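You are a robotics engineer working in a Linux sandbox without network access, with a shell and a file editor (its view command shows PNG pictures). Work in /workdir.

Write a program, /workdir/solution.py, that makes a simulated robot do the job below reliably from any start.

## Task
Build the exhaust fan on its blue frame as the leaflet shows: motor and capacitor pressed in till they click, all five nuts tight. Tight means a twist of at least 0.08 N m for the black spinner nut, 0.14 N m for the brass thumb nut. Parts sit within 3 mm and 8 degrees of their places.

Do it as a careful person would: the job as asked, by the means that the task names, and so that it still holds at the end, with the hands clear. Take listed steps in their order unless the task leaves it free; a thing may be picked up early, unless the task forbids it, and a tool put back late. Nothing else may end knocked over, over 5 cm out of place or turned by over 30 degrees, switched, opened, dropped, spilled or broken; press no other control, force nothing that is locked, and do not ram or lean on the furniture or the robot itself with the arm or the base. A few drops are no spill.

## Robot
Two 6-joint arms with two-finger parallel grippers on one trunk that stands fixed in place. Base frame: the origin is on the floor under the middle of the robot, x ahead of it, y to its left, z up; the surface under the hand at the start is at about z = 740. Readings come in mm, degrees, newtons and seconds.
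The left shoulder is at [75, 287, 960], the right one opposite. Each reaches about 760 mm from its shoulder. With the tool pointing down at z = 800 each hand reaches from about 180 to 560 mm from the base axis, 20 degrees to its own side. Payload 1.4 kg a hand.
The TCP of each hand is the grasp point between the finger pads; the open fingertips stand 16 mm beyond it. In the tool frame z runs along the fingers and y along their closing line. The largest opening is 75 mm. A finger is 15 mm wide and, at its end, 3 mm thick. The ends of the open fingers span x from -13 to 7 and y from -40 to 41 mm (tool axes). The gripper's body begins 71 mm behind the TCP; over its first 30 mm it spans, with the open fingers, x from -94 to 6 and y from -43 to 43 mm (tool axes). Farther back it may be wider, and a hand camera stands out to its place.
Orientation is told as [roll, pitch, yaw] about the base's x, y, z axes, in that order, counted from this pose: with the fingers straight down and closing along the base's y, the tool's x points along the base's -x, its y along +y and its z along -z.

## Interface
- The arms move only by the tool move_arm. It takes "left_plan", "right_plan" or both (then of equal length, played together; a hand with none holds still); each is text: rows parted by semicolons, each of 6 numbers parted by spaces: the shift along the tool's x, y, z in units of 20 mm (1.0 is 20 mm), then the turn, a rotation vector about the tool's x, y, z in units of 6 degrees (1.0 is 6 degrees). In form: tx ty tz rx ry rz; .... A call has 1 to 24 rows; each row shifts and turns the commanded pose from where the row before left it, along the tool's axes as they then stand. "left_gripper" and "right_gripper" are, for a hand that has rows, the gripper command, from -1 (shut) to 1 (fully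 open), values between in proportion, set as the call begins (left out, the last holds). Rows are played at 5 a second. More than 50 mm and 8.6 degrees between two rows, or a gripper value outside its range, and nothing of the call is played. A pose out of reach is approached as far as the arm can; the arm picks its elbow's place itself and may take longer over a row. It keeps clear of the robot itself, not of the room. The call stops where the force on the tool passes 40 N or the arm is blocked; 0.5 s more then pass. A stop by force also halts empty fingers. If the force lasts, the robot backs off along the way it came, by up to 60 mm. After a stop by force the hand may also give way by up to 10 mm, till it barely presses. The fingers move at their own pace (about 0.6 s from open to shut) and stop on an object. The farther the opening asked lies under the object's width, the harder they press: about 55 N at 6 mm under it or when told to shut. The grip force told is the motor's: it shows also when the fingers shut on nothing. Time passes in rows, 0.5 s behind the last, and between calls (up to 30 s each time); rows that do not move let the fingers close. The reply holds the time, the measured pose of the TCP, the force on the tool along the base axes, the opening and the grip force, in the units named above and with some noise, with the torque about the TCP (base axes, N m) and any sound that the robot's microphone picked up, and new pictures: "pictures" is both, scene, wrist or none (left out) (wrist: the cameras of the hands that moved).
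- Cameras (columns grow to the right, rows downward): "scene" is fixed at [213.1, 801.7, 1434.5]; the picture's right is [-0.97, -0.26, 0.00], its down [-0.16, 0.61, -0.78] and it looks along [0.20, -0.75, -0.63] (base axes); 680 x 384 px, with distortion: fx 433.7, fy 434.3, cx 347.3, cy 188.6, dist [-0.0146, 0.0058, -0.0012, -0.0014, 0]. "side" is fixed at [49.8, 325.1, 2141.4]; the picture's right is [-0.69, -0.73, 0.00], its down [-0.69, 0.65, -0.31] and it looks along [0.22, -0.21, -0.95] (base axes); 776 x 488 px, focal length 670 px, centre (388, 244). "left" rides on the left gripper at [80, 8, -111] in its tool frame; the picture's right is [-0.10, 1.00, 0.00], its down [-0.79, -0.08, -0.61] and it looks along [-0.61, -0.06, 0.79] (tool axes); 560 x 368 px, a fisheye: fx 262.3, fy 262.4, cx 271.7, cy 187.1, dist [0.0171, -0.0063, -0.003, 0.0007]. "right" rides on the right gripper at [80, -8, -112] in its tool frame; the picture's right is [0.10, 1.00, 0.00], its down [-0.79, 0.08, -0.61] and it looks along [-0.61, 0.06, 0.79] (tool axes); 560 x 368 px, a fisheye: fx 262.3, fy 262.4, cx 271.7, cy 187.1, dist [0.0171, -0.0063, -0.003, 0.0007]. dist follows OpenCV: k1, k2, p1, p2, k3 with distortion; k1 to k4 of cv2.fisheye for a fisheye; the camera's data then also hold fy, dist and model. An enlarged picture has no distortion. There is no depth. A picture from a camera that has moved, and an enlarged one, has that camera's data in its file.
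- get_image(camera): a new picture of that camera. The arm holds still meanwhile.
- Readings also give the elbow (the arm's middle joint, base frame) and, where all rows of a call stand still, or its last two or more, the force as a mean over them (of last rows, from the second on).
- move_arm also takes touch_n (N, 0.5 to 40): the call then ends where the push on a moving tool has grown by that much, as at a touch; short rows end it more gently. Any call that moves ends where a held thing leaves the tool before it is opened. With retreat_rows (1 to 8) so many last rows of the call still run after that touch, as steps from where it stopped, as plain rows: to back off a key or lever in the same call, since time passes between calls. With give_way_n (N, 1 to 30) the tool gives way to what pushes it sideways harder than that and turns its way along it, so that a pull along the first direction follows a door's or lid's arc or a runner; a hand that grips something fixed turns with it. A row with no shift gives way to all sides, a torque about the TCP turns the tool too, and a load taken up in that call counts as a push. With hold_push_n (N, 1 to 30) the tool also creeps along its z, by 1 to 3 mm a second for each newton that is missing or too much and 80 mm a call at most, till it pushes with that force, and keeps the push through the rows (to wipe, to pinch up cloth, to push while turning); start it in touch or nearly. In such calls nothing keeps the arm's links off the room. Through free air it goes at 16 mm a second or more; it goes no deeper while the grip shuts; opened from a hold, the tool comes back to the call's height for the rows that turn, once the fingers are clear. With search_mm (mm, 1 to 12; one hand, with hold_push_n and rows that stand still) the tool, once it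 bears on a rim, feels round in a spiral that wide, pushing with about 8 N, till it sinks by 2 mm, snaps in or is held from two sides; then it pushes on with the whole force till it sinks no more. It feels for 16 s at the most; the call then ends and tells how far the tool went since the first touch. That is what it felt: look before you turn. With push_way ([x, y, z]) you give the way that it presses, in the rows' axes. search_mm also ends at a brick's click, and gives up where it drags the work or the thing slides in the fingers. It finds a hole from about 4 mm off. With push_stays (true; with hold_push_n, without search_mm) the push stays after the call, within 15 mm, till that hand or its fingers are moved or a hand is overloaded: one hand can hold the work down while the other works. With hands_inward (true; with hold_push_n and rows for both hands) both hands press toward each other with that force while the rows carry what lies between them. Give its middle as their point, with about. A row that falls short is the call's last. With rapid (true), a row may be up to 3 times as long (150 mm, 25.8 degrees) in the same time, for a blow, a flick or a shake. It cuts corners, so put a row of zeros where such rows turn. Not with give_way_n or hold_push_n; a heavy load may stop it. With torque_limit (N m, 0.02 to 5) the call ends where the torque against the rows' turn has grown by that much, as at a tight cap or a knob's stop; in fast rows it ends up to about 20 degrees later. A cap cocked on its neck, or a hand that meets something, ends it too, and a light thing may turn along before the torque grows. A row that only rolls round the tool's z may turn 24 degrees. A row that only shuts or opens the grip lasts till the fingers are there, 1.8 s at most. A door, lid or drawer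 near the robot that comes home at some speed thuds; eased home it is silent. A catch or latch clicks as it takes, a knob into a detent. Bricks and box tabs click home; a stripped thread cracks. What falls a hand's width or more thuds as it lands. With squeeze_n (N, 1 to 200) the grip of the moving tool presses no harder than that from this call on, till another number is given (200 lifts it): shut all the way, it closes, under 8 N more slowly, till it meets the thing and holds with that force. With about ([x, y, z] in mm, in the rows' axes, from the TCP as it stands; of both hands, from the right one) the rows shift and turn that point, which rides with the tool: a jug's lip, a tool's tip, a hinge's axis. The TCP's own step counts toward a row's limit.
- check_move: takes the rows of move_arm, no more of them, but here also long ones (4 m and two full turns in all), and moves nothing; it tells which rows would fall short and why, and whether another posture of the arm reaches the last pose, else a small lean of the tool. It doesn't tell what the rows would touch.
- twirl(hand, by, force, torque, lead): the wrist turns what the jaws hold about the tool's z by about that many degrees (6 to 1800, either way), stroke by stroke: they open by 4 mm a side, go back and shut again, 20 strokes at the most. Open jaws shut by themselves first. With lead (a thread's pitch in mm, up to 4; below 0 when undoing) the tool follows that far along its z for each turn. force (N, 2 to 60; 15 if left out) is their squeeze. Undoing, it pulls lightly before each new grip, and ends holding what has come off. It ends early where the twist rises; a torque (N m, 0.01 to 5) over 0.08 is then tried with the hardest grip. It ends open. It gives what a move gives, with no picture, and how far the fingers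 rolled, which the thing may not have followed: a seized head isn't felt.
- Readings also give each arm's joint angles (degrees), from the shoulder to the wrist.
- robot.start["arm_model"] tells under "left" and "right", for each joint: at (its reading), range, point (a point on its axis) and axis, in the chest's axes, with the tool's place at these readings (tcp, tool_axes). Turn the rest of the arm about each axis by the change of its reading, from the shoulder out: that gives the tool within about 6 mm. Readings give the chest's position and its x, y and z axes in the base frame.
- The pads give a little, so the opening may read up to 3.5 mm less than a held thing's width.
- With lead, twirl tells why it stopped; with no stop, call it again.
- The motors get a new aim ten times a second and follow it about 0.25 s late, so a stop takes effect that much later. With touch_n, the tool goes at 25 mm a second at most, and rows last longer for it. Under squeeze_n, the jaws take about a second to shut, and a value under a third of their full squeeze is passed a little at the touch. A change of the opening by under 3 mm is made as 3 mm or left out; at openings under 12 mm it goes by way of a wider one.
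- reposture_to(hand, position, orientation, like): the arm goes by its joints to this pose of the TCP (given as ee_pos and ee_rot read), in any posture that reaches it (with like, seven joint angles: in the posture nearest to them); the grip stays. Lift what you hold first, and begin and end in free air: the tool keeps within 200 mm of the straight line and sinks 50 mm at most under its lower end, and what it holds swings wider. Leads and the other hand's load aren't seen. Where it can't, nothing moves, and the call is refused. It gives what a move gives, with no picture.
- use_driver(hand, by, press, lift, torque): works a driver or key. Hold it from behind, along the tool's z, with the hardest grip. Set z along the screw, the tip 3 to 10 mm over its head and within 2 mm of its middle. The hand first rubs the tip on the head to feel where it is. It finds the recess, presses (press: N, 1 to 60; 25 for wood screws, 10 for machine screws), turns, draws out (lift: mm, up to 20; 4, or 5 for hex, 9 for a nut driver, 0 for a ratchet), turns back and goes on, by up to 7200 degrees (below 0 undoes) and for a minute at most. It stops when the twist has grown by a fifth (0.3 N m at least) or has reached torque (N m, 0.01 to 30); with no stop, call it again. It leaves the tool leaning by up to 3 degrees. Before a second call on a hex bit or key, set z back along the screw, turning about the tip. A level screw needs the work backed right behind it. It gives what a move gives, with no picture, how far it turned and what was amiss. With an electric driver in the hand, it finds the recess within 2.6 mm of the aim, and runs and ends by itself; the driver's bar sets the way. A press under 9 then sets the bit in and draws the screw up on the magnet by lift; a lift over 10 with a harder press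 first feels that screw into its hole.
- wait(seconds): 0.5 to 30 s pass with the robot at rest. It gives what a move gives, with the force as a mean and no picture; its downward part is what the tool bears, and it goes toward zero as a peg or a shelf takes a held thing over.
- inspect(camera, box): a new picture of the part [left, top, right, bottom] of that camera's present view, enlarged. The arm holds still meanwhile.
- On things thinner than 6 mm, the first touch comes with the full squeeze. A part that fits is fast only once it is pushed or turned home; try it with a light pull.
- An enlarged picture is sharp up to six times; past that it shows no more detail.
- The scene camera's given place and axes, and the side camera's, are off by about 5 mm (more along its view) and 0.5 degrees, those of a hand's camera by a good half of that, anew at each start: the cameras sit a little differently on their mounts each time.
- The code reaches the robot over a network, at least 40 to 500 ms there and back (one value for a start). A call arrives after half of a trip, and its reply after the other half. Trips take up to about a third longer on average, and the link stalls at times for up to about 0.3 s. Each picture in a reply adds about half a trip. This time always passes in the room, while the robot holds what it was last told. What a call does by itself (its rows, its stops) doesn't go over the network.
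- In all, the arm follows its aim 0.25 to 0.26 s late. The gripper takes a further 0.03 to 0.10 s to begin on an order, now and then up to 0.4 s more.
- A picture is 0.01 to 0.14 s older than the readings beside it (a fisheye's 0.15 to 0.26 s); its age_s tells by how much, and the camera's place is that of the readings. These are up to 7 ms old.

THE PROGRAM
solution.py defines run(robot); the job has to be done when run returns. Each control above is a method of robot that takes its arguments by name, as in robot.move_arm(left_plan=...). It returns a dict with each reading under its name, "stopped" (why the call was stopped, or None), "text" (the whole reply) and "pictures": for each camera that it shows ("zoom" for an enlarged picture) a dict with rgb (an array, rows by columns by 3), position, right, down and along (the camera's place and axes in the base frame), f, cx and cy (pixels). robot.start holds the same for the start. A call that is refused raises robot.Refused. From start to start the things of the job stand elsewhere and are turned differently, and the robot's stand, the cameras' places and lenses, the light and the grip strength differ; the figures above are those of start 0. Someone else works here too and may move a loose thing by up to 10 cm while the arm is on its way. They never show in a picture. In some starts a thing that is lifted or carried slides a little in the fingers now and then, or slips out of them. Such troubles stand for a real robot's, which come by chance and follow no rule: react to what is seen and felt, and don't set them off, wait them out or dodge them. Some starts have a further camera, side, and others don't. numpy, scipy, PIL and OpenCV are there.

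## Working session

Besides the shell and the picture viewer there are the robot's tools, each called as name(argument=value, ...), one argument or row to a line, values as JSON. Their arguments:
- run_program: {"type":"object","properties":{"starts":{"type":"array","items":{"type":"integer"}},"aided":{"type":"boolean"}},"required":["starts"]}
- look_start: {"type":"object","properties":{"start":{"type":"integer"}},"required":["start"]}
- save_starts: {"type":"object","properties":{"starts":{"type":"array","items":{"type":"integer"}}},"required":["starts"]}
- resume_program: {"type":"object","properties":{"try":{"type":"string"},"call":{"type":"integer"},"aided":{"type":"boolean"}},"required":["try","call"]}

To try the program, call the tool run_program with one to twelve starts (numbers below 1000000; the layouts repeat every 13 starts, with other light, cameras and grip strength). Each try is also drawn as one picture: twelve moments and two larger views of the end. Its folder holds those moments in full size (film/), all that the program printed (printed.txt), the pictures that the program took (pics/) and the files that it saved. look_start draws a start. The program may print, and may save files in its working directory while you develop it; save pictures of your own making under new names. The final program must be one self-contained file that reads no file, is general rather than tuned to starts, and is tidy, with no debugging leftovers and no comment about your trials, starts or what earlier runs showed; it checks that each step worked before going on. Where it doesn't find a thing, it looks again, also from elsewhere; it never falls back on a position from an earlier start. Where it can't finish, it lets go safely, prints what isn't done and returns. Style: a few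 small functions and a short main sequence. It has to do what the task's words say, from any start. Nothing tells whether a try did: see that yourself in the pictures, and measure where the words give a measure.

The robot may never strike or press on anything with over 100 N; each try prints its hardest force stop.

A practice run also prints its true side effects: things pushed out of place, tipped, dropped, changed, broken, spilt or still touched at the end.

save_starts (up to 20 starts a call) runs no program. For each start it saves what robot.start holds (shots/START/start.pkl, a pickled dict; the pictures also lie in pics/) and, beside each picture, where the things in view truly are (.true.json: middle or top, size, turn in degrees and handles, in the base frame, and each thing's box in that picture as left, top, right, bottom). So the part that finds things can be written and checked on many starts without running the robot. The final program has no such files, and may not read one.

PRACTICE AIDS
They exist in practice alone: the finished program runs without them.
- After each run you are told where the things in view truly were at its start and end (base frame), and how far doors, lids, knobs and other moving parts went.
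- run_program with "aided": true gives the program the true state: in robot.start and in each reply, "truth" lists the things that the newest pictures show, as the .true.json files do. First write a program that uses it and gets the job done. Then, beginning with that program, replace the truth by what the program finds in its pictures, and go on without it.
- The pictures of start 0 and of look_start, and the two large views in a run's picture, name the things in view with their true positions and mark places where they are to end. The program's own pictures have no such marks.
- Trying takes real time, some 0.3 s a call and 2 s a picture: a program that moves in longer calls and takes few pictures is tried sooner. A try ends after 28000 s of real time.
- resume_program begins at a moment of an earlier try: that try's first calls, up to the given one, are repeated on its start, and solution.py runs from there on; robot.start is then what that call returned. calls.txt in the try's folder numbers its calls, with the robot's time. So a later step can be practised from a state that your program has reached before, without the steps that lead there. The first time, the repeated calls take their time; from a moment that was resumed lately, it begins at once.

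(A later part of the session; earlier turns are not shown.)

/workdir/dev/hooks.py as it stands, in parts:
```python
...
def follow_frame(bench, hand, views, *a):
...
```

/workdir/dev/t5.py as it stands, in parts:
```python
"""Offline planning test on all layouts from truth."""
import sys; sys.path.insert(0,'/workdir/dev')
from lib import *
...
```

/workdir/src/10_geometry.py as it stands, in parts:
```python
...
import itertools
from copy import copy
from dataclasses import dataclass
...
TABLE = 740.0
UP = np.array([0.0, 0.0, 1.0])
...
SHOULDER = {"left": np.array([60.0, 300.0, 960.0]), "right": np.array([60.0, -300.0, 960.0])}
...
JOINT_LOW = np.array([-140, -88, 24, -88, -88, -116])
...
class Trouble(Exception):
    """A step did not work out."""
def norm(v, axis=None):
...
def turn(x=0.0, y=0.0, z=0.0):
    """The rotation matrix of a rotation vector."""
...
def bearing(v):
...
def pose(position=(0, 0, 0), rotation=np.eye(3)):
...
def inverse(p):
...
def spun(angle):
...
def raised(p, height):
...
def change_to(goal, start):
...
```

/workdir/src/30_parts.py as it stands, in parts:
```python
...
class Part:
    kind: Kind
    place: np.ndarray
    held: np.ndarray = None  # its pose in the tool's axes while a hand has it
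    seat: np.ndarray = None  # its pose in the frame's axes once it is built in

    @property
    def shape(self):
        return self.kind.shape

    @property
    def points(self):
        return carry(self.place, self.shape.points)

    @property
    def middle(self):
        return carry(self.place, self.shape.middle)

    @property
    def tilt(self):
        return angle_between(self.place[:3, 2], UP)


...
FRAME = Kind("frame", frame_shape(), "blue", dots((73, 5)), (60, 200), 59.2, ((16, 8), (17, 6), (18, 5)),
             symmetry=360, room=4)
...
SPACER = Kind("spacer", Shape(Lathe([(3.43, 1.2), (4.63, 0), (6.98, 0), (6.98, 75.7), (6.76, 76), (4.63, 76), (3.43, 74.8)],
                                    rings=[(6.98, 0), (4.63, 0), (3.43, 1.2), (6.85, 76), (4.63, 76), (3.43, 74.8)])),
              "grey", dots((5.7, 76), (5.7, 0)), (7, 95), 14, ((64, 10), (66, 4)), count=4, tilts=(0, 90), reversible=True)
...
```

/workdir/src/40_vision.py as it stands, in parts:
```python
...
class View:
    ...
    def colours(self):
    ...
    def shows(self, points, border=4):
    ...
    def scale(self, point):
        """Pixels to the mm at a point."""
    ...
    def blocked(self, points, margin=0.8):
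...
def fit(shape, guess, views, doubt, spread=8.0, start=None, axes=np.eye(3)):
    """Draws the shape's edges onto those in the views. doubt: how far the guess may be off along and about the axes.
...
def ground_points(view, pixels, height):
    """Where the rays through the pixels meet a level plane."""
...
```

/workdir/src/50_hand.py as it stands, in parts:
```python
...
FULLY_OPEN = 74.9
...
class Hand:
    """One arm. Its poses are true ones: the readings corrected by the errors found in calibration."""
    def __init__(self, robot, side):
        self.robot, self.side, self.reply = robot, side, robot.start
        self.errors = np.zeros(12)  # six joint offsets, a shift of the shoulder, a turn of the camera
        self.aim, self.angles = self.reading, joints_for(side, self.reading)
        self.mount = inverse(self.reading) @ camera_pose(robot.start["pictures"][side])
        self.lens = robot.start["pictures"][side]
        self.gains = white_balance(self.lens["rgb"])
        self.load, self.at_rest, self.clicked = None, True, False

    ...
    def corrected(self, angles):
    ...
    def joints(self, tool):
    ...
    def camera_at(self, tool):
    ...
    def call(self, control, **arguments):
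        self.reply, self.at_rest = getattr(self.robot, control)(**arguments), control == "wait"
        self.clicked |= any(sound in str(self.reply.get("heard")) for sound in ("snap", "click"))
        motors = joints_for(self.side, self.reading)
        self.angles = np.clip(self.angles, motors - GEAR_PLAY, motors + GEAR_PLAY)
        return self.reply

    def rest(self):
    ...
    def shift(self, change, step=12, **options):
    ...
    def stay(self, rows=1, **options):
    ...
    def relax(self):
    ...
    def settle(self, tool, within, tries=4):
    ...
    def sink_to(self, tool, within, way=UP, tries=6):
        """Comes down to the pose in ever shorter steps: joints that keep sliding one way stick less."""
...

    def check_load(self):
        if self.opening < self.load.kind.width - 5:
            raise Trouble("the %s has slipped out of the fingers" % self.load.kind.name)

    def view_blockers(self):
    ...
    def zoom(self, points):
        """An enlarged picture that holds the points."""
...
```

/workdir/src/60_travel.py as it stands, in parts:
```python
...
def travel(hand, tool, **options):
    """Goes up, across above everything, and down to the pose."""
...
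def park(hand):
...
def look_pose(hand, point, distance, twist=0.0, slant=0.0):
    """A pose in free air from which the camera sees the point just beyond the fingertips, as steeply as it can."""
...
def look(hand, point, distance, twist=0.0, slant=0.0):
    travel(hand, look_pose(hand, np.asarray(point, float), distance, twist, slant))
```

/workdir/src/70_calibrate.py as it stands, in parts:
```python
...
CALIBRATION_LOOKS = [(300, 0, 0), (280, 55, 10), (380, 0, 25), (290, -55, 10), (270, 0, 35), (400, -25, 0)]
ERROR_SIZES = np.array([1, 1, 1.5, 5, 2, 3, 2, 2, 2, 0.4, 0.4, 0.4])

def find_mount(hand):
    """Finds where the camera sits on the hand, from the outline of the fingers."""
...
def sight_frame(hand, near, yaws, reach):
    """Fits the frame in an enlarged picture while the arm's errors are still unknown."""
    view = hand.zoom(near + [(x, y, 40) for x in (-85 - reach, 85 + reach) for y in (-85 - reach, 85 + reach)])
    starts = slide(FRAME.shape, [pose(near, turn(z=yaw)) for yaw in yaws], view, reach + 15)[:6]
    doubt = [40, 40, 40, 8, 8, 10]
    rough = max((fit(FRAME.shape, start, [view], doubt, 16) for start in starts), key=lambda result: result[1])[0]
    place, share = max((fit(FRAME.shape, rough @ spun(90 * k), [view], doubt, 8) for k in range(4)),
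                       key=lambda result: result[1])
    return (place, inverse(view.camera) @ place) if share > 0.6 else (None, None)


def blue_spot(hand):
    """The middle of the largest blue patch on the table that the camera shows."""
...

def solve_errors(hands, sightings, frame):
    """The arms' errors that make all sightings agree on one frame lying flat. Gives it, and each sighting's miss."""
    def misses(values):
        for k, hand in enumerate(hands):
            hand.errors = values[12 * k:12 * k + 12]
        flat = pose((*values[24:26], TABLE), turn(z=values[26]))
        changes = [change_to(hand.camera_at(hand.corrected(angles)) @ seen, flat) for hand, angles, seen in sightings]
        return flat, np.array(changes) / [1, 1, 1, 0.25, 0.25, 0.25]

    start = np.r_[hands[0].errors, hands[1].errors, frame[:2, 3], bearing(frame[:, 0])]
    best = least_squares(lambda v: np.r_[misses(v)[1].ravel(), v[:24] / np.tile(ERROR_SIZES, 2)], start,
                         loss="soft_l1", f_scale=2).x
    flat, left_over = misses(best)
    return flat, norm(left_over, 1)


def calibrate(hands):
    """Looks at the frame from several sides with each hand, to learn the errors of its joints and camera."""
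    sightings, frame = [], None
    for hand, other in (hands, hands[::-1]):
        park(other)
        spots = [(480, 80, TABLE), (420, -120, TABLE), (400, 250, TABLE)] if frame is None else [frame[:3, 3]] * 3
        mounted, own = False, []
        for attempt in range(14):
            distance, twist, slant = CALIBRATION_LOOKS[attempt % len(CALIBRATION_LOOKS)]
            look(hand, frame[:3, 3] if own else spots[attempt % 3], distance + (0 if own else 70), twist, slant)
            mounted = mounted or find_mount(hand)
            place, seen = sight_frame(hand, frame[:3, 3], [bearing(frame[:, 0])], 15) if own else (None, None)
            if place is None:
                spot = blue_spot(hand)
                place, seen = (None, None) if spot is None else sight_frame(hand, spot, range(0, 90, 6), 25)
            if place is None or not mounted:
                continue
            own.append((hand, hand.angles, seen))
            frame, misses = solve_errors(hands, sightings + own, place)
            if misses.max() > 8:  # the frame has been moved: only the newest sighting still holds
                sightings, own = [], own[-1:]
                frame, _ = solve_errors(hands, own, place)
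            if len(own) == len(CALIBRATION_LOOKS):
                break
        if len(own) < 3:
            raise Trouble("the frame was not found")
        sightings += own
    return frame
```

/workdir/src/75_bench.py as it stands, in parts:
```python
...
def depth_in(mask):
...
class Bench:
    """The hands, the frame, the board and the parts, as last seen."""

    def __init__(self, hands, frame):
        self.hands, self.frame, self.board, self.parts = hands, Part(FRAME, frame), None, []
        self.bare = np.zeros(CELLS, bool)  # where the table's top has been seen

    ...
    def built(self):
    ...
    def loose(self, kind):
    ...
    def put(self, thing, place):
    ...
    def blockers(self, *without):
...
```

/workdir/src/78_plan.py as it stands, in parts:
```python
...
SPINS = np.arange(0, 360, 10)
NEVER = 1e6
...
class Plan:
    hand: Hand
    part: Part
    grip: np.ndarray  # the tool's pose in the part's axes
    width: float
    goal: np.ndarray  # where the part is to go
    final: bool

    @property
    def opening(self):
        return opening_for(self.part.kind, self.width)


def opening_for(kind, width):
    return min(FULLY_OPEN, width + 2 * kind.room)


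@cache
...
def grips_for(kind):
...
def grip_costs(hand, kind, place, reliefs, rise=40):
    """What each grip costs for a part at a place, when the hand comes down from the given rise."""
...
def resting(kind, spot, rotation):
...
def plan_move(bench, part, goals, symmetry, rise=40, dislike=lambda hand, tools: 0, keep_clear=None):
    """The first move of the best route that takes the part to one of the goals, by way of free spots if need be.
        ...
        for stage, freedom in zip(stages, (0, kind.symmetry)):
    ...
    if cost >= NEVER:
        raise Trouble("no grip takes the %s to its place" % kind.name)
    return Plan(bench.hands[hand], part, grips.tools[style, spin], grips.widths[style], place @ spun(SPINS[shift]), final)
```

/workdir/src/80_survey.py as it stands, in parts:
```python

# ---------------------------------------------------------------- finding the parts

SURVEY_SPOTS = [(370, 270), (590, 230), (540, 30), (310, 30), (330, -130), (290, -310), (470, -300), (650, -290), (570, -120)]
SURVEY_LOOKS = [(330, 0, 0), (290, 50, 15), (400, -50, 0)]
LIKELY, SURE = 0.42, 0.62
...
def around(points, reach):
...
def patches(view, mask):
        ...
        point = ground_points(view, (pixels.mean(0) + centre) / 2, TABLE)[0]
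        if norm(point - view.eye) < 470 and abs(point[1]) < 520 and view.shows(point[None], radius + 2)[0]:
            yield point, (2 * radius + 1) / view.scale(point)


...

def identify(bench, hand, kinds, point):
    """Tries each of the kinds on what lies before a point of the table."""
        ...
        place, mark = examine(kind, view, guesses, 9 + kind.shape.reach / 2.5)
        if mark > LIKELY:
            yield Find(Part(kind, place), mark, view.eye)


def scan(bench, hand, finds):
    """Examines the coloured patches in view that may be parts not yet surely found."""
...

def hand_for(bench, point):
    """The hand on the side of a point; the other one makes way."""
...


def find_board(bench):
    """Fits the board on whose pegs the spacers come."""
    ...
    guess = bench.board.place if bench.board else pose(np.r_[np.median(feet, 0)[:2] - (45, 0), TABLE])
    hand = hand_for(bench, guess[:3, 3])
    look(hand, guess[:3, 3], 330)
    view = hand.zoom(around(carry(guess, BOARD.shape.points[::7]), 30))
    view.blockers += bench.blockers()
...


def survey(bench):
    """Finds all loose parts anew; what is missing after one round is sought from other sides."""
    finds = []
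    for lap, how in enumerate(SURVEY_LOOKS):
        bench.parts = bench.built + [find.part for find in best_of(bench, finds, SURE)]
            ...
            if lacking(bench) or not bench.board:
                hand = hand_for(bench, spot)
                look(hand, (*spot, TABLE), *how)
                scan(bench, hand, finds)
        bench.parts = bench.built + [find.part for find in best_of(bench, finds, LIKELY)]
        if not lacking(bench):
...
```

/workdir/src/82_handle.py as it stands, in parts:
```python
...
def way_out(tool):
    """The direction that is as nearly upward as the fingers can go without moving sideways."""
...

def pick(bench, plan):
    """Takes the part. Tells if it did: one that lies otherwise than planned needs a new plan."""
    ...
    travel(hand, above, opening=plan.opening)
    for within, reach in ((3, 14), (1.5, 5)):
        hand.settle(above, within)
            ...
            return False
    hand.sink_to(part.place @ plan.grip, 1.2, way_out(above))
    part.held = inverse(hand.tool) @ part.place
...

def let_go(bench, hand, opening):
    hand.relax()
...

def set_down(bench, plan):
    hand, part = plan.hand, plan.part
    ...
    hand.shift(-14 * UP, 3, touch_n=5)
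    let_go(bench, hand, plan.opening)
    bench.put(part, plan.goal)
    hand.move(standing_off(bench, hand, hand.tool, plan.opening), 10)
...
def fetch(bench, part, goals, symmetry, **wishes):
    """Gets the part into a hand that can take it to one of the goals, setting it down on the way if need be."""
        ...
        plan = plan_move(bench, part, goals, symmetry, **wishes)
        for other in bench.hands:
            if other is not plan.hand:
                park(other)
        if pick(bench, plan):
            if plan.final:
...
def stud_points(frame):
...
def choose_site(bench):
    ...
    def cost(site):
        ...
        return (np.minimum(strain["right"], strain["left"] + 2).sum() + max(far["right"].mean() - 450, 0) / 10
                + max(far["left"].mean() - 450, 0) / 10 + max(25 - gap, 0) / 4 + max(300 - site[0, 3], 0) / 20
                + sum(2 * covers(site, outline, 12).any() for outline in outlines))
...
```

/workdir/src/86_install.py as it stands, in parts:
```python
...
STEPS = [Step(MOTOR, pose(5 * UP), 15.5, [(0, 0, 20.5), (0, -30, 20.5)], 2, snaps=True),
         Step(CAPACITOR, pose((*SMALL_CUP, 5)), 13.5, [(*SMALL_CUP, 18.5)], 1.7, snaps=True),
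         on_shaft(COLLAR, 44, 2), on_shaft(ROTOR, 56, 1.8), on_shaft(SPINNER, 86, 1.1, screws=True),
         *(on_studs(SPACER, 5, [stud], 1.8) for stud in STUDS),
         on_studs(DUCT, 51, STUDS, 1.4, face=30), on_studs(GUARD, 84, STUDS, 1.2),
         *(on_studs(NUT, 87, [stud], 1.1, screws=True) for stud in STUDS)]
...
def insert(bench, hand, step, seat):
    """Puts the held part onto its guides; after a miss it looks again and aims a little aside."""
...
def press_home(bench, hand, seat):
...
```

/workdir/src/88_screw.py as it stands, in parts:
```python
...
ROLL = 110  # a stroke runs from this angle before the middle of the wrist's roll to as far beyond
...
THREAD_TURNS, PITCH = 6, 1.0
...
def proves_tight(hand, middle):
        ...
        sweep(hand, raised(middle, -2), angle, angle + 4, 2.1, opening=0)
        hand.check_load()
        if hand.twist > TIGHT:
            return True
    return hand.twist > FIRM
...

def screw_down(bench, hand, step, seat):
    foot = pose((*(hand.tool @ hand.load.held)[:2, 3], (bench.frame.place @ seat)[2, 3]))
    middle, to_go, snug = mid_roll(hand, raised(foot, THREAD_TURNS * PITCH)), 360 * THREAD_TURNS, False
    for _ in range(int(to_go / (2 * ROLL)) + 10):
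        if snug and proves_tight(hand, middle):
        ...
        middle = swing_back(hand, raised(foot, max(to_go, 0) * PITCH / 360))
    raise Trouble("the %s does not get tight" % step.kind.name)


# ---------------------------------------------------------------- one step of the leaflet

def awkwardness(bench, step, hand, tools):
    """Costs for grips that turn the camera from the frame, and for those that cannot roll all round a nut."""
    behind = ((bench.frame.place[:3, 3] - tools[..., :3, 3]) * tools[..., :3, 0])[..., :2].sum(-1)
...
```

```bash
cd /workdir && python3 dev/t9.py runs/039*; grep -hE "BOARD|LACK|Trouble" runs/039*/dev.txt | cut -c1-120; for r in runs/039*; do echo $r; grep examine $r/dev.txt | awk '{k=$4; for(i=4;i<=NF;i++) if($i=="mark"){m=$(i+1)}; a[k]=a[k]" "m} END{for(k in a) print "  ",k,a[k]}'; done
```

```text
039_start15 cal ['72.7'] end 226.5  pics 53 real 283 cpu 95 scans 9 ex 46 off [  4. -12.] 
    capa 13 !!!, coll 10 !!!, duct 8, guar 2, moto 12 !!!, roto 10, spac 51 !!!, spac 7, spac 7, spac 8, spin 12 !!!, thum 11 !!!, thum 7, thum 9, thum 9
039_start17 cal ['59.2'] end 179.7  pics 53 real 252 cpu 86 scans 9 ex 50 off [-6.  8.] 
    capa 4, coll 10 !!!, duct 8, guar 14 !!!, moto 7, roto 5, spac 46 !!!, spac 5, spac 5, spac 6, spin 4, thum 2, thum 3, thum 5, thum 9
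039_start20 cal ['64.3'] end 258.3  pics 67 real 289 cpu 62 scans 27 ex 34 off [-1. -7.] 
    capa 11 !!!, coll 2, duct 2, guar 6, moto 3, roto 9, spac 4, spac 4, spac 4, spac 4, spin 5, thum 10 !!!, thum 3, thum 6, thum 7
039_start22 cal ['58.3'] end 253.3  pics 66 real 302 cpu 81 scans 27 ex 36 off [ 6. -8.] 
    capa 5, coll 5, duct 3, guar 2, moto 1, roto 5, spac 3, spac 3, spac 3, spac 9, spin 11 !!!, thum 3, thum 3, thum 4, thum 5
 226.5 #101 BOARD 0.89 [419.1 -221.9 740.0|t0.0 b0 y0.0] [420.5 -219.9 738.9|t0.1 b22 y-1.3]
 226.5 #101 LACKING []
 179.7 #101 BOARD 0.96 [371.0 -206.8 740.0|t0.0 b0 y0.0] [369.1 -257.3 739.0|t0.1 b-7 y1.4]
 179.7 #101 LACKING []
 258.3 #155 BOARD 0.96 [318.1 -218.2 740.0|t0.0 b0 y0.0] [314.6 -218.0 738.6|t0.1 b51 y0.1]
 258.3 #155 LACKING []
 253.3 #154 BOARD 0.55 [329.0 -116.9 740.0|t0.0 b0 y0.0] [322.4 -118.2 739.7|t0.0 b44 y-0.3]
 253.3 #154 LACKING []
runs/039_start15
   rotor  0.89
   guard  0.81
   spacer  0.29 0.29 0.31 0.17 0.62 0.21 0.67 0.70 0.64 0.18 0.32 0.60 0.60 0.18 0.64
   capacitor  0.26 0.56 0.19 0.14 0.24 0.27 0.39 0.64
   motor  0.10 0.10 0.27 0.34 0.08 0.73
   spinner  0.92
   duct  0.97
   thumb  0.86 0.61 0.48 0.52 0.46 0.99 0.58 0.96
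   collar  0.28 0.33 0.30 0.26 0.94
runs/039_start17
   rotor  0.89
   spacer  0.73 0.26 0.23 0.40 0.61 0.40 0.39 0.67 0.69 0.73
   guard  0.79
   capacitor  0.25 0.18 0.30 0.34 0.49 0.32 0.20 0.21 0.24 0.18 0.21 0.65
   spinner  0.30 0.42 0.31 0.55 0.34 0.35 0.15 0.14 0.27 0.34 0.19 0.25 0.87
   motor  0.34 0.78
   duct  1.00
   thumb  0.74 0.48 0.95 0.52 0.97 0.63 0.41 0.60
   collar  0.63 0.99
runs/039_start20
   rotor  0.91
   spacer  0.28 0.26 0.14 0.63 0.33 0.25 0.59 0.21 0.73 0.64 0.74
   guard  0.80
   capacitor  0.22 0.29 0.17 0.17 0.14 0.19 0.23 0.64
   spinner  0.89
   motor  0.69
   duct  0.29 0.26 0.97
   thumb  0.95 0.97 0.39 0.80 0.97
   collar  0.29 0.42 0.92
runs/039_start22
   rotor  0.92
   guard  0.84
   spacer  0.37 0.48 0.35 0.45 0.31 0.42 0.70 0.81 0.78 0.24 0.66
   capacitor  0.24 0.32 0.73
   spinner  0.51 0.27 0.16 0.14 0.21 0.85
   motor  0.29 0.13 0.36 0.80
   duct  0.28 0.12 0.99
   thumb  0.93 0.59 0.98 0.86 0.95
   collar  0.34 0.99
```

```bash
cd /workdir && for r in 15 17; do grep -E "examine spacer mark 0.[4-9]" runs/039_start$r/dev.txt | cut -c1-100; echo; done; for r in 20 22; do grep -E "SCAN|mark (0.[6-9]|1)" runs/039_start$r/dev.txt | awk '/SCAN/{n++; next} {print n, $0}' | cut -c1-80 | tail -3; done; python3 dev/t11.py runs/039_start20 0 9
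```

```text
 129.4 #70   examine spacer mark 0.62 [464.7 -248.2 747.7|t0.7 b74 y0.1] 
 129.4 #72   examine spacer mark 0.67 [465.1 -198.3 747.9|t0.6 b96 y0.0] 
 129.4 #73   examine spacer mark 0.70 [463.5 -298.9 747.5|t0.7 b66 y0.1] 
 129.4 #74   examine spacer mark 0.64 [348.6 43.7 754.7|t89.6 b180 y115.4] 
 164.4 #83   examine spacer mark 0.60 [460.8 -295.4 748.3|t0.3 b131 y0.0] 
 164.4 #84   examine spacer mark 0.60 [461.6 -245.4 747.7|t0.1 b-151 y-0.0] 
 203.2 #90   examine spacer mark 0.64 [464.8 -245.5 746.7|t0.1 b54 y0.0] 

  73.3 #53   examine spacer mark 0.73 [698.6 257.0 755.2|t90.0 b-91 y52.7] 
  86.2 #59   examine spacer mark 0.40 [586.7 164.0 755.6|t90.1 b-37 y117.5] 
  86.2 #60   examine spacer mark 0.61 [591.3 198.1 754.7|t90.1 b44 y-99.6] 
  86.2 #61   examine spacer mark 0.40 [574.0 171.0 747.8|t0.1 b65 y-0.0] 
 130.7 #72   examine spacer mark 0.67 [414.2 -181.6 747.5|t0.3 b127 y-0.0] 
 130.7 #73   examine spacer mark 0.69 [415.3 -232.0 747.1|t0.4 b97 y-0.0] 
 130.7 #74   examine spacer mark 0.73 [416.7 -282.6 746.0|t0.4 b55 y-0.0] 

5  133.1 #79   examine thumb nut mark 0.97 [543.7 -282.8 739.7|t0.2 b135 y0.0] 
7  151.6 #86   examine capacitor mark 0.64 [608.8 -294.8 747.4|t89.4 b-122 y-136
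22  228.4 #136   examine duct mark 0.97 [299.2 229.8 740.5|t0.2 b-100 y78.0] 
5  146.1 #77   examine spinner nut mark 0.85 [405.3 -254.1 739.8|t0.3 b47 y-0.0]
5  146.1 #78   examine spacer mark 0.66 [365.5 -193.9 746.4|t0.5 b51 y-0.1] 
19  215.6 #126   examine duct mark 0.99 [334.2 337.2 739.5|t0.4 b-51 y79.9] 
```

View /workdir/v/m.png

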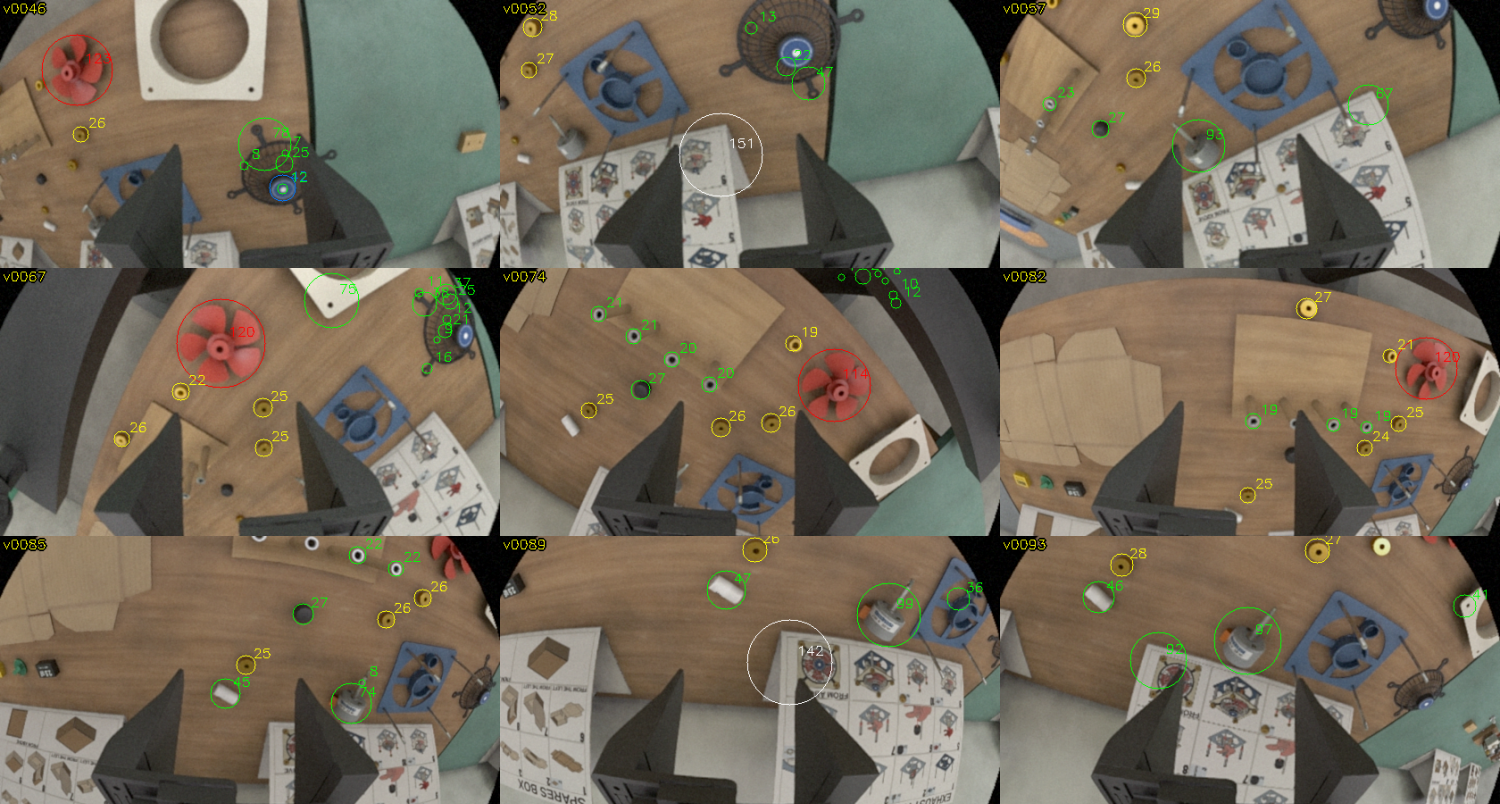

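```bash
cd /workdir && python3 - <<'E'
def edit(p,*pairs):
    s=open(p).read()
    for a,b in pairs:
        if isinstance(a,tuple):
            i=s.index(a[0]); j=len(s) if a[1] is None else s.index(a[1],i); s=s[:i]+b+s[j:]
        else:
            assert a in s,(p,a); s=s.replace(a,b)
    open(p,'w').write(s)
open('dev/ed.py','w').write('''def edit(p,*pairs):
    """Replaces text; a pair's first item may be (from, up to)."""
    p='/workdir/'+p; s=open(p).read()
    for a,b in pairs:
        if isinstance(a,tuple):
            i=s.index(a[0]); j=len(s) if a[1] is None else s.index(a[1],i); s=s[:i]+b+s[j:]
        else:
            assert a in s,(p,a); s=s.replace(a,b)
    open(p,'w').write(s)
''')
edit('src/80_survey.py',
 ('[(370, 270), (590, 230)','[(320, 280), (570, 250)'),
 ('view.shows(point[None], radius + 2)[0]','view.shows(point[None], min(radius, 25))[0]'),
 ('''def identify(''','''def wood_around(view, part):
    """How much of the ground in sight right round a part is wood."""
    outline = cv2.convexHull(view.pixels(part.points).astype(np.int32))
    away = depth_in(cv2.fillConvexPoly(np.ones(view.size[::-1], np.uint8), outline, 0)) / view.scale(part.middle)
    pixels = np.argwhere((away > 3) & (away < 7))[::9, ::-1]
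    pixels = pixels[~view.blocked(ground_points(view, pixels, TABLE), 2)] if len(pixels) else pixels
    return np.mean(np.r_[view.colours["wood"][pixels[:, 1], pixels[:, 0]], 1])


def identify('''),
 ('''        if mark > LIKELY:
            yield''','''        if mark > LIKELY and Part(kind, place).tilt > 20:  # any straight edge looks a little like a lying part
            mark *= np.clip(2 * wood_around(view, Part(kind, place)) - 0.5, 0.4, 0.85 if kind is SPACER else 1)
        if mark > LIKELY:
            yield'''))
edit('src/70_calibrate.py',
 (('def solve_errors',None),'''def solve_errors(hands, stations):
    """Finds the arms' errors that make the sightings of each station agree on one frame lying flat there.
    Gives the frame's last pose, and by how much the sightings of that miss it."""
    def places(station):
        return [hand.camera_at(hand.corrected(angles)) @ seen for hand, angles, seen in station]

    def misses(values):
        for k, hand in enumerate(hands):
            hand.errors = values[12 * k:12 * k + 12]
        flats = [pose((x, y, TABLE), turn(z=yaw)) for x, y, yaw in values[24:].reshape(-1, 3)]
        changes = [change_to(place, flat) for station, flat in zip(stations, flats) for place in places(station)]
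        return flats[-1], np.array(changes) / [1, 1, 1, 0.25, 0.25, 0.25]

    firsts = [places(station)[0] for station in stations]
    start = np.concatenate([hand.errors for hand in hands] + [[*place[:2, 3], bearing(place[:, 0])] for place in firsts])
    best = least_squares(lambda v: np.r_[misses(v)[1].ravel(), v[:24] / np.tile(ERROR_SIZES, 2)], start,
                         loss="soft_l1", f_scale=2).x
    frame, left_over = misses(best)
    return frame, norm(left_over[-len(stations[-1]):], 1).max()


def calibrate(bench):
    """Looks at the frame from several sides with each hand, to learn the errors of its joints and camera."""
    hands, frame, station = bench.hands, bench.frame.place, []
    for hand, other in (hands, hands[::-1]):
        park(other)
        mounted, own = False, 0
        for attempt in range(14):
            distance, twist, slant = CALIBRATION_LOOKS[attempt % len(CALIBRATION_LOOKS)]
            lost = frame is None or (attempt > 1 and not own)
            look(hand, SEARCH_SPOTS[attempt % 3] if lost else frame[:3, 3], distance + (0 if own else 70), twist, slant)
            mounted = mounted or find_mount(hand)
            seen = sight_frame(hand, frame[:3, 3], [bearing(frame[:, 0])], 15) if own else None
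            if seen is None:
                spot = blue_spot(hand)
                seen = None if spot is None else sight_frame(hand, spot, range(0, 90, 6), 25)
            if seen is None or not mounted:
                continue
            station, own = station + [(hand, hand.angles, seen)], own + 1
            frame, miss = solve_errors(hands, bench.stations + [station])
            if miss > 10:  # the frame has been moved: only the newest sighting still holds
                station, own = station[-1:], 1
                frame, _ = solve_errors(hands, bench.stations + [station])
            if own == len(CALIBRATION_LOOKS):
                break
        if own < 3:
            raise Trouble("the frame was not found")
    bench.stations.append(station)
    bench.put(bench.frame, frame)
'''),
 ('''ERROR_SIZES =''','''SEARCH_SPOTS = [(480, 80, TABLE), (420, -120, TABLE), (400, 250, TABLE)]
ERROR_SIZES ='''),
 ('''    """Fits the frame in an enlarged picture while the arm's errors are still unknown."""''','''    """The frame's pose in the camera's axes, found while the arm's errors are still unknown."""'''),
 ('''    return (place, inverse(view.camera) @ place) if share > 0.6 else (None, None)''','''    return inverse(view.camera) @ place if share > 0.6 else None'''))
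edit('src/75_bench.py',
 ('''    def __init__(self, hands, frame):
        self.hands, self.frame, self.board, self.parts = hands, Part(FRAME, frame), None, []
''','''    def __init__(self, hands):
        self.hands, self.frame, self.board, self.parts = hands, Part(FRAME, None), None, []
        self.stations = []  # the sightings from which the hands are calibrated
'''))
edit('src/60_travel.py',
 ('''    travel(hand, look_pose(hand, np.asarray(point, float), distance, twist, slant))''','''    travel(hand, look_pose(hand, np.asarray(point, float), distance, twist, slant), opening=FULLY_OPEN)'''))
edit('src/50_hand.py',
 ('''        self.reply, self.at_rest = getattr(self.robot, control)(**arguments), control == "wait"
''','''        try:
            self.reply, self.at_rest = getattr(self.robot, control)(**arguments), control == "wait"
        except self.robot.Refused as refusal:
            raise Trouble("the robot refused a call: %s" % refusal)
'''),
 ('''    def check_load(self):
        if self.opening < self.load.kind.width - 5:
''','''    def holds(self):
        return self.load is not None and abs(self.opening - self.plan.width + 1) < 3.5

    def check_load(self):
        if not self.holds():
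'''),
 ('self.load, self.at_rest, self.clicked = None, True, False','self.load, self.plan, self.at_rest, self.clicked = None, None, True, False'))
edit('src/30_parts.py',
 ('''once it is built in
''','''once it is built in
    step: object = None  # the step of the leaflet that built it in
'''))
edit('src/78_plan.py',
 ('''    grip: np.ndarray  # the tool's pose in the part's axes
    width: float
    goal''','''    choice: tuple  # the style and the spin of the grip
    goal'''),
 ('''    final: bool

''','''    final: bool

    @property
    def grip(self):
        return grips_for(self.part.kind).tools[self.choice]

    @property
    def width(self):
        return grips_for(self.part.kind).widths[self.choice[0]]

'''),
 ('''    return Plan(bench.hands[hand], part, grips.tools[style, spin], grips.widths[style], place @ spun(SPINS[shift]), final)
''','''    return Plan(bench.hands[hand], part, (style, spin), place @ spun(SPINS[shift]), final)


def plan_unloading(bench, plan):
    """The plan with a free spot for its goal, where the part is to rest the way it did before."""
    part, reliefs = plan.part, bench.reliefs(plan.part)
    goals = [resting(part.kind, spot, turn(z=yaw) @ part.place[:3, :3])
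             for spot in free_spots(bench, part) for yaw in range(0, 360, 30)] + [part.place]
    costs = [grip_costs(plan.hand, part.kind, goal, reliefs)[plan.choice] for goal in goals]
    return Plan(plan.hand, part, plan.choice, goals[np.argmin(np.add(costs, 20 * (np.arange(len(goals)) == len(goals) - 1)))], False)
'''))
edit('src/82_handle.py',
 ('for within, reach in ((3, 14), (1.5, 5)):','for within, reach in ((3, 20), (1.5, 5)):'),
 (('    hand.sink_to(part.place @ plan.grip, 1.2','def let_go'),'''    grasp(plan, part.place)
    hand.shift(40 * UP, 10)
    hand.check_load()
    return True


'''),
 ('''def pick(bench, plan):''','''def grasp(plan, place):
    """Comes down from just above the part, and shuts the fingers on it."""
    hand, part, tool = plan.hand, plan.part, place @ plan.grip
    hand.sink_to(tool, 1.2, way_out(tool))
    held = inverse(hand.tool) @ place
    held[1, 3] = inverse(plan.grip)[1, 3]
    hand.stay(opening=0)
    hand.stay()
    hand.load, hand.plan, part.held = part, plan, held
    if not hand.holds():
        raise Trouble("the fingers missed the %s" % part.kind.name)


def pick(bench, plan):'''),
 (('def let_go','def set_down'),'''def let_go(bench, hand):
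    hand.relax()
    part, hand.load = hand.load, None
    bench.put(part, hand.tool @ part.held if part.seat is None else bench.frame.place @ part.seat)
    part.held = None
    hand.stay(opening=hand.plan.opening)


'''),
 ('''    let_go(bench, hand, plan.opening)
''','''    hand.check_load()
    let_go(bench, hand)
'''))
edit('src/88_screw.py',
 ('def screw_down(bench, hand, step, seat):','def screw_down(bench, hand, seat, turns):'),
 ('raised(foot, THREAD_TURNS * PITCH)), 360 * THREAD_TURNS, False','raised(foot, turns * PITCH)), 360 * turns, False'),
 ('    for _ in range(int(to_go / (2 * ROLL)) + 10):','    for _ in range(20):'),
 ('does not get tight" % step.kind.name','does not get tight" % hand.load.kind.name'),
 (('\n\n# ---------------------------------------------------------------- one step',None),''))
E
cat > src/90_main.py <<'E'


# ---------------------------------------------------------------- one step of the leaflet

def awkwardness(bench, step, hand, tools):
    """Costs for grips that turn the camera from the frame, and for those that cannot roll all round a nut."""
    behind = ((bench.frame.place[:3, 3] - tools[..., :3, 3]) * tools[..., :3, 0])[..., :2].sum(-1)
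    stiff = (tools[..., 2, 2] > -0.999) | (hand.joints(tools)[..., 2].min(-1, keepdims=True) < JOINT_LOW[2] + 4)
    return 0.04 * np.maximum(behind + 30, 0) + NEVER * step.screws * stiff


def put_in(bench, step):
    """Fetches a part and puts it on its guides. Gives the hand, which still holds it."""
    if not bench.loose(step.kind):
        raise Trouble("no %s was found" % step.kind.name)
    part = min(bench.loose(step.kind), key=lambda part: norm(part.middle - bench.frame.middle))
    goal = bench.frame.place @ step.seat
    plan = fetch(bench, part, [goal], step.kind.symmetry, rise=step.entry + 20, dislike=partial(awkwardness, bench, step))
    seat, plan.hand.clicked = step.seat @ inverse(goal) @ plan.goal, False
    insert(bench, plan.hand, step, seat)
    part.seat, part.step = seat, step
    return plan.hand


def take_hold_again(bench, part):
    """Grips a part that is on its guides but not yet fast."""
    plan = plan_move(bench, part, [part.place], 360, dislike=partial(awkwardness, bench, part.step))
    hand = plan.hand
    make_way(bench, hand)
    travel(hand, raised(part.place, 45) @ plan.grip, opening=plan.opening)
    follow_frame(bench, hand, [hand.zoom(bench.frame.points[::5])])
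    hand.settle(raised(part.place, 22) @ plan.grip, 1.5)
    grasp(plan, raised(part.place, part.step.stall / 2))
    return hand


def check_seat(bench, hand, part):
    """Looks whether a part sits in its place."""
    view = hand.zoom(np.vstack([around(bench.frame.points[::5], 15), part.points]))
    follow_frame(bench, hand, [view], 20, 21)
    view.blockers = hand.view_blockers() + bench.blockers(part)
    place, share = fit(part.shape, part.place, [view], [0.7, 0.7, 4, 0.5, 0.5, 2], 8)
    if share < 0.25 or abs(change_to(place, part.place)[2]) > 4:
        part.seat = part.step = None
        raise Trouble("the %s is not in its place" % part.kind.name)


def install(bench, step):
    begun = next((part for part in bench.built if part.step is step), None)
    if begun and not (step.snaps or step.screws):
        return
    hand = take_hold_again(bench, begun) if begun else put_in(bench, step)
    part = hand.load
    if step.snaps:
        press_home(bench, hand, part.seat)
    if step.screws:
        screw_down(bench, hand, part.seat, THREAD_TURNS / 2 if begun else THREAD_TURNS)
    let_go(bench, hand)
    hand.shift(45 * UP)
    check_seat(bench, hand, part)


# ---------------------------------------------------------------- after a mishap

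def free_hand(bench, hand):
    """Sets down what the hand still carries, and takes it up and aside."""
    hand.rest()
    if hand.holds() and hand.load.seat is None:
        with suppress(Trouble):
            set_down(bench, plan_unloading(bench, hand.plan))
    if hand.load:
        let_go(bench, hand)
    park(hand)


def find_frame(bench):
    """Looks for the frame round the place where it was last known to be."""
    near = bench.frame.place
    for how, hand in itertools.product(SURVEY_LOOKS, bench.hands[::1 if near[1, 3] > 0 else -1]):
        bench.put(bench.frame, pose((*near[:2, 3], TABLE), turn(z=bearing(near[:, 0]))))
        make_way(bench, hand)
        look(hand, bench.frame.place[:3, 3], *how)
        with suppress(Trouble):
            follow_frame(bench, hand, [hand.zoom(around(bench.frame.points[::5], 90))], 120, 45)
            if follow_frame(bench, hand, [hand.zoom(around(bench.frame.points[::5], 10))]) > 0.55:
                return
    raise Trouble("the frame was not found")


def take_stock(bench):
    for hand in bench.hands:
        free_hand(bench, hand)
    if bench.stations:
        find_frame(bench)
        survey(bench)


def persevere(bench, job):
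    """Does a job; after each mishap it looks at everything anew and tries again. Gives the trouble if it has to give up."""
    last = None
    for _ in range(5):
        try:
            if last:
                take_stock(bench)
            job(bench)
            return None
        except Trouble as trouble:
            last = trouble
    return last


# ---------------------------------------------------------------- the whole job

JOBS = [("finding the frame", calibrate), ("finding the parts", survey), ("bringing the frame near", bring_frame),
        ("measuring the frame", calibrate), ("finding the parts again", survey),
        *((step.kind.name, partial(install, step=step)) for step in STEPS)]


def run(robot):
    bench = Bench([Hand(robot, side) for side in SHOULDER])
    for k, (name, job) in enumerate(JOBS):
        trouble = persevere(bench, job)
        if trouble:
            print("Stopped, because %s. Not done: %s." % (trouble, ", ".join(name for name, _ in JOBS[k:])))
            break
    else:
        print("The fan is built.")
    for hand in bench.hands:
        with suppress(Trouble):
            free_hand(bench, hand)
E
python3 - <<'E'
import sys; sys.path.insert(0,'/workdir/dev')
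from ed import edit
edit('src/10_geometry.py',('from copy import copy','from contextlib import suppress\nfrom copy import copy'))
edit('src/80_survey.py',(('def hand_for','def find_board'),'''def make_way(bench, hand):
    for other in bench.hands:
        if other is not hand:
            park(other)


def look_with_nearer_hand(bench, point, *how):
    hand = bench.hands[0 if point[1] > 0 else 1]
    make_way(bench, hand)
    look(hand, (*point[:2], TABLE), *how)
    return hand


'''),
('''    hand = hand_for(bench, guess[:3, 3])
    look(hand, guess[:3, 3], 330)
''','''    hand = look_with_nearer_hand(bench, guess[:3, 3], 330)
'''),
('''                hand = hand_for(bench, spot)
                look(hand, (*spot, TABLE), *how)
                scan(bench, hand, finds)
''','''                scan(bench, look_with_nearer_hand(bench, spot, *how), finds)
'''),('for lap, how in enumerate(SURVEY_LOOKS):','for how in SURVEY_LOOKS:'))
edit('src/82_handle.py',('''        for other in bench.hands:
            if other is not plan.hand:
                park(other)
''','''        make_way(bench, plan.hand)
'''),('max(300 - site[0, 3], 0) / 20','max(260 - stud_points(site)[:, 0].min(), 0) / 12'))
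E
cat dev/t5.py
```

```text
"""Offline planning test on all layouts from truth."""
import sys; sys.path.insert(0,'/workdir/dev')
from lib import *
import json,glob
K={'rotor':ROTOR,'guard':GUARD,'duct':DUCT,'motor':MOTOR,'spacer':SPACER,'capacitor':CAPACITOR,'spinner':SPINNER,'thumb':NUT,'collar':COLLAR}
class R: pass
def bench_of(s,rng):
    r=R(); r.start=pickle.load(open(f'shots/{s}/start.pkl','rb')); hands=[Hand(r,x) for x in('left','right')]
    T={}
    for f in glob.glob(f'shots/{s}/pics/*.true.json'):
        for t in json.load(open(f))['things']: T[(t['name'],tuple(t['centre']))]=t
    T=list(T.values()); t=[t for t in T if 'frame' in t['name']][0]
    b=Bench(hands,pose((t['centre'][0]-5,t['centre'][1],TABLE),turn(z=t['yaw'])))
    for t in T:
        k=[K[w] for w in K if w in t['name']]
        if not k: continue
        k=k[0]; c=np.array(t['centre'])-[5,0,0]
        p=pose((*c[:2],t['foot_top_z'][0]),turn(z=t['yaw']))
        if t['tilt']>20: p=resting(k,np.r_[c[:2],TABLE],turn(z=rng.uniform(0,360))@turn(y=90))
        b.parts.append(Part(k,p))
    row=np.array([p.place[:3,3] for p in b.loose(SPACER)])
    b.board=Part(BOARD,pose((row[:,0].mean()-45,row[:,1].mean(),TABLE)))
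    b.bare=(GROUND[...,0]>row[:,0].mean()-165)&(GROUND[...,0]<620)&(abs(GROUND[...,1])<350)
    return b
if __name__=='__main__':
  for s in map(int,sys.argv[1:]):
    b=bench_of(s,np.random.default_rng(s)); t=time.time(); site=choose_site(b); print(s,len(b.parts),'site',site[:2,3],bearing(site[:,0]).round(),[p.kind.name for p in b.parts if covers(site,p.points,12).any()],{k:norm((stud_points(site)-SHOULDER[k])[:,:2],1).round() for k in SHOULDER},'%.1fs'%(time.time()-t))
```

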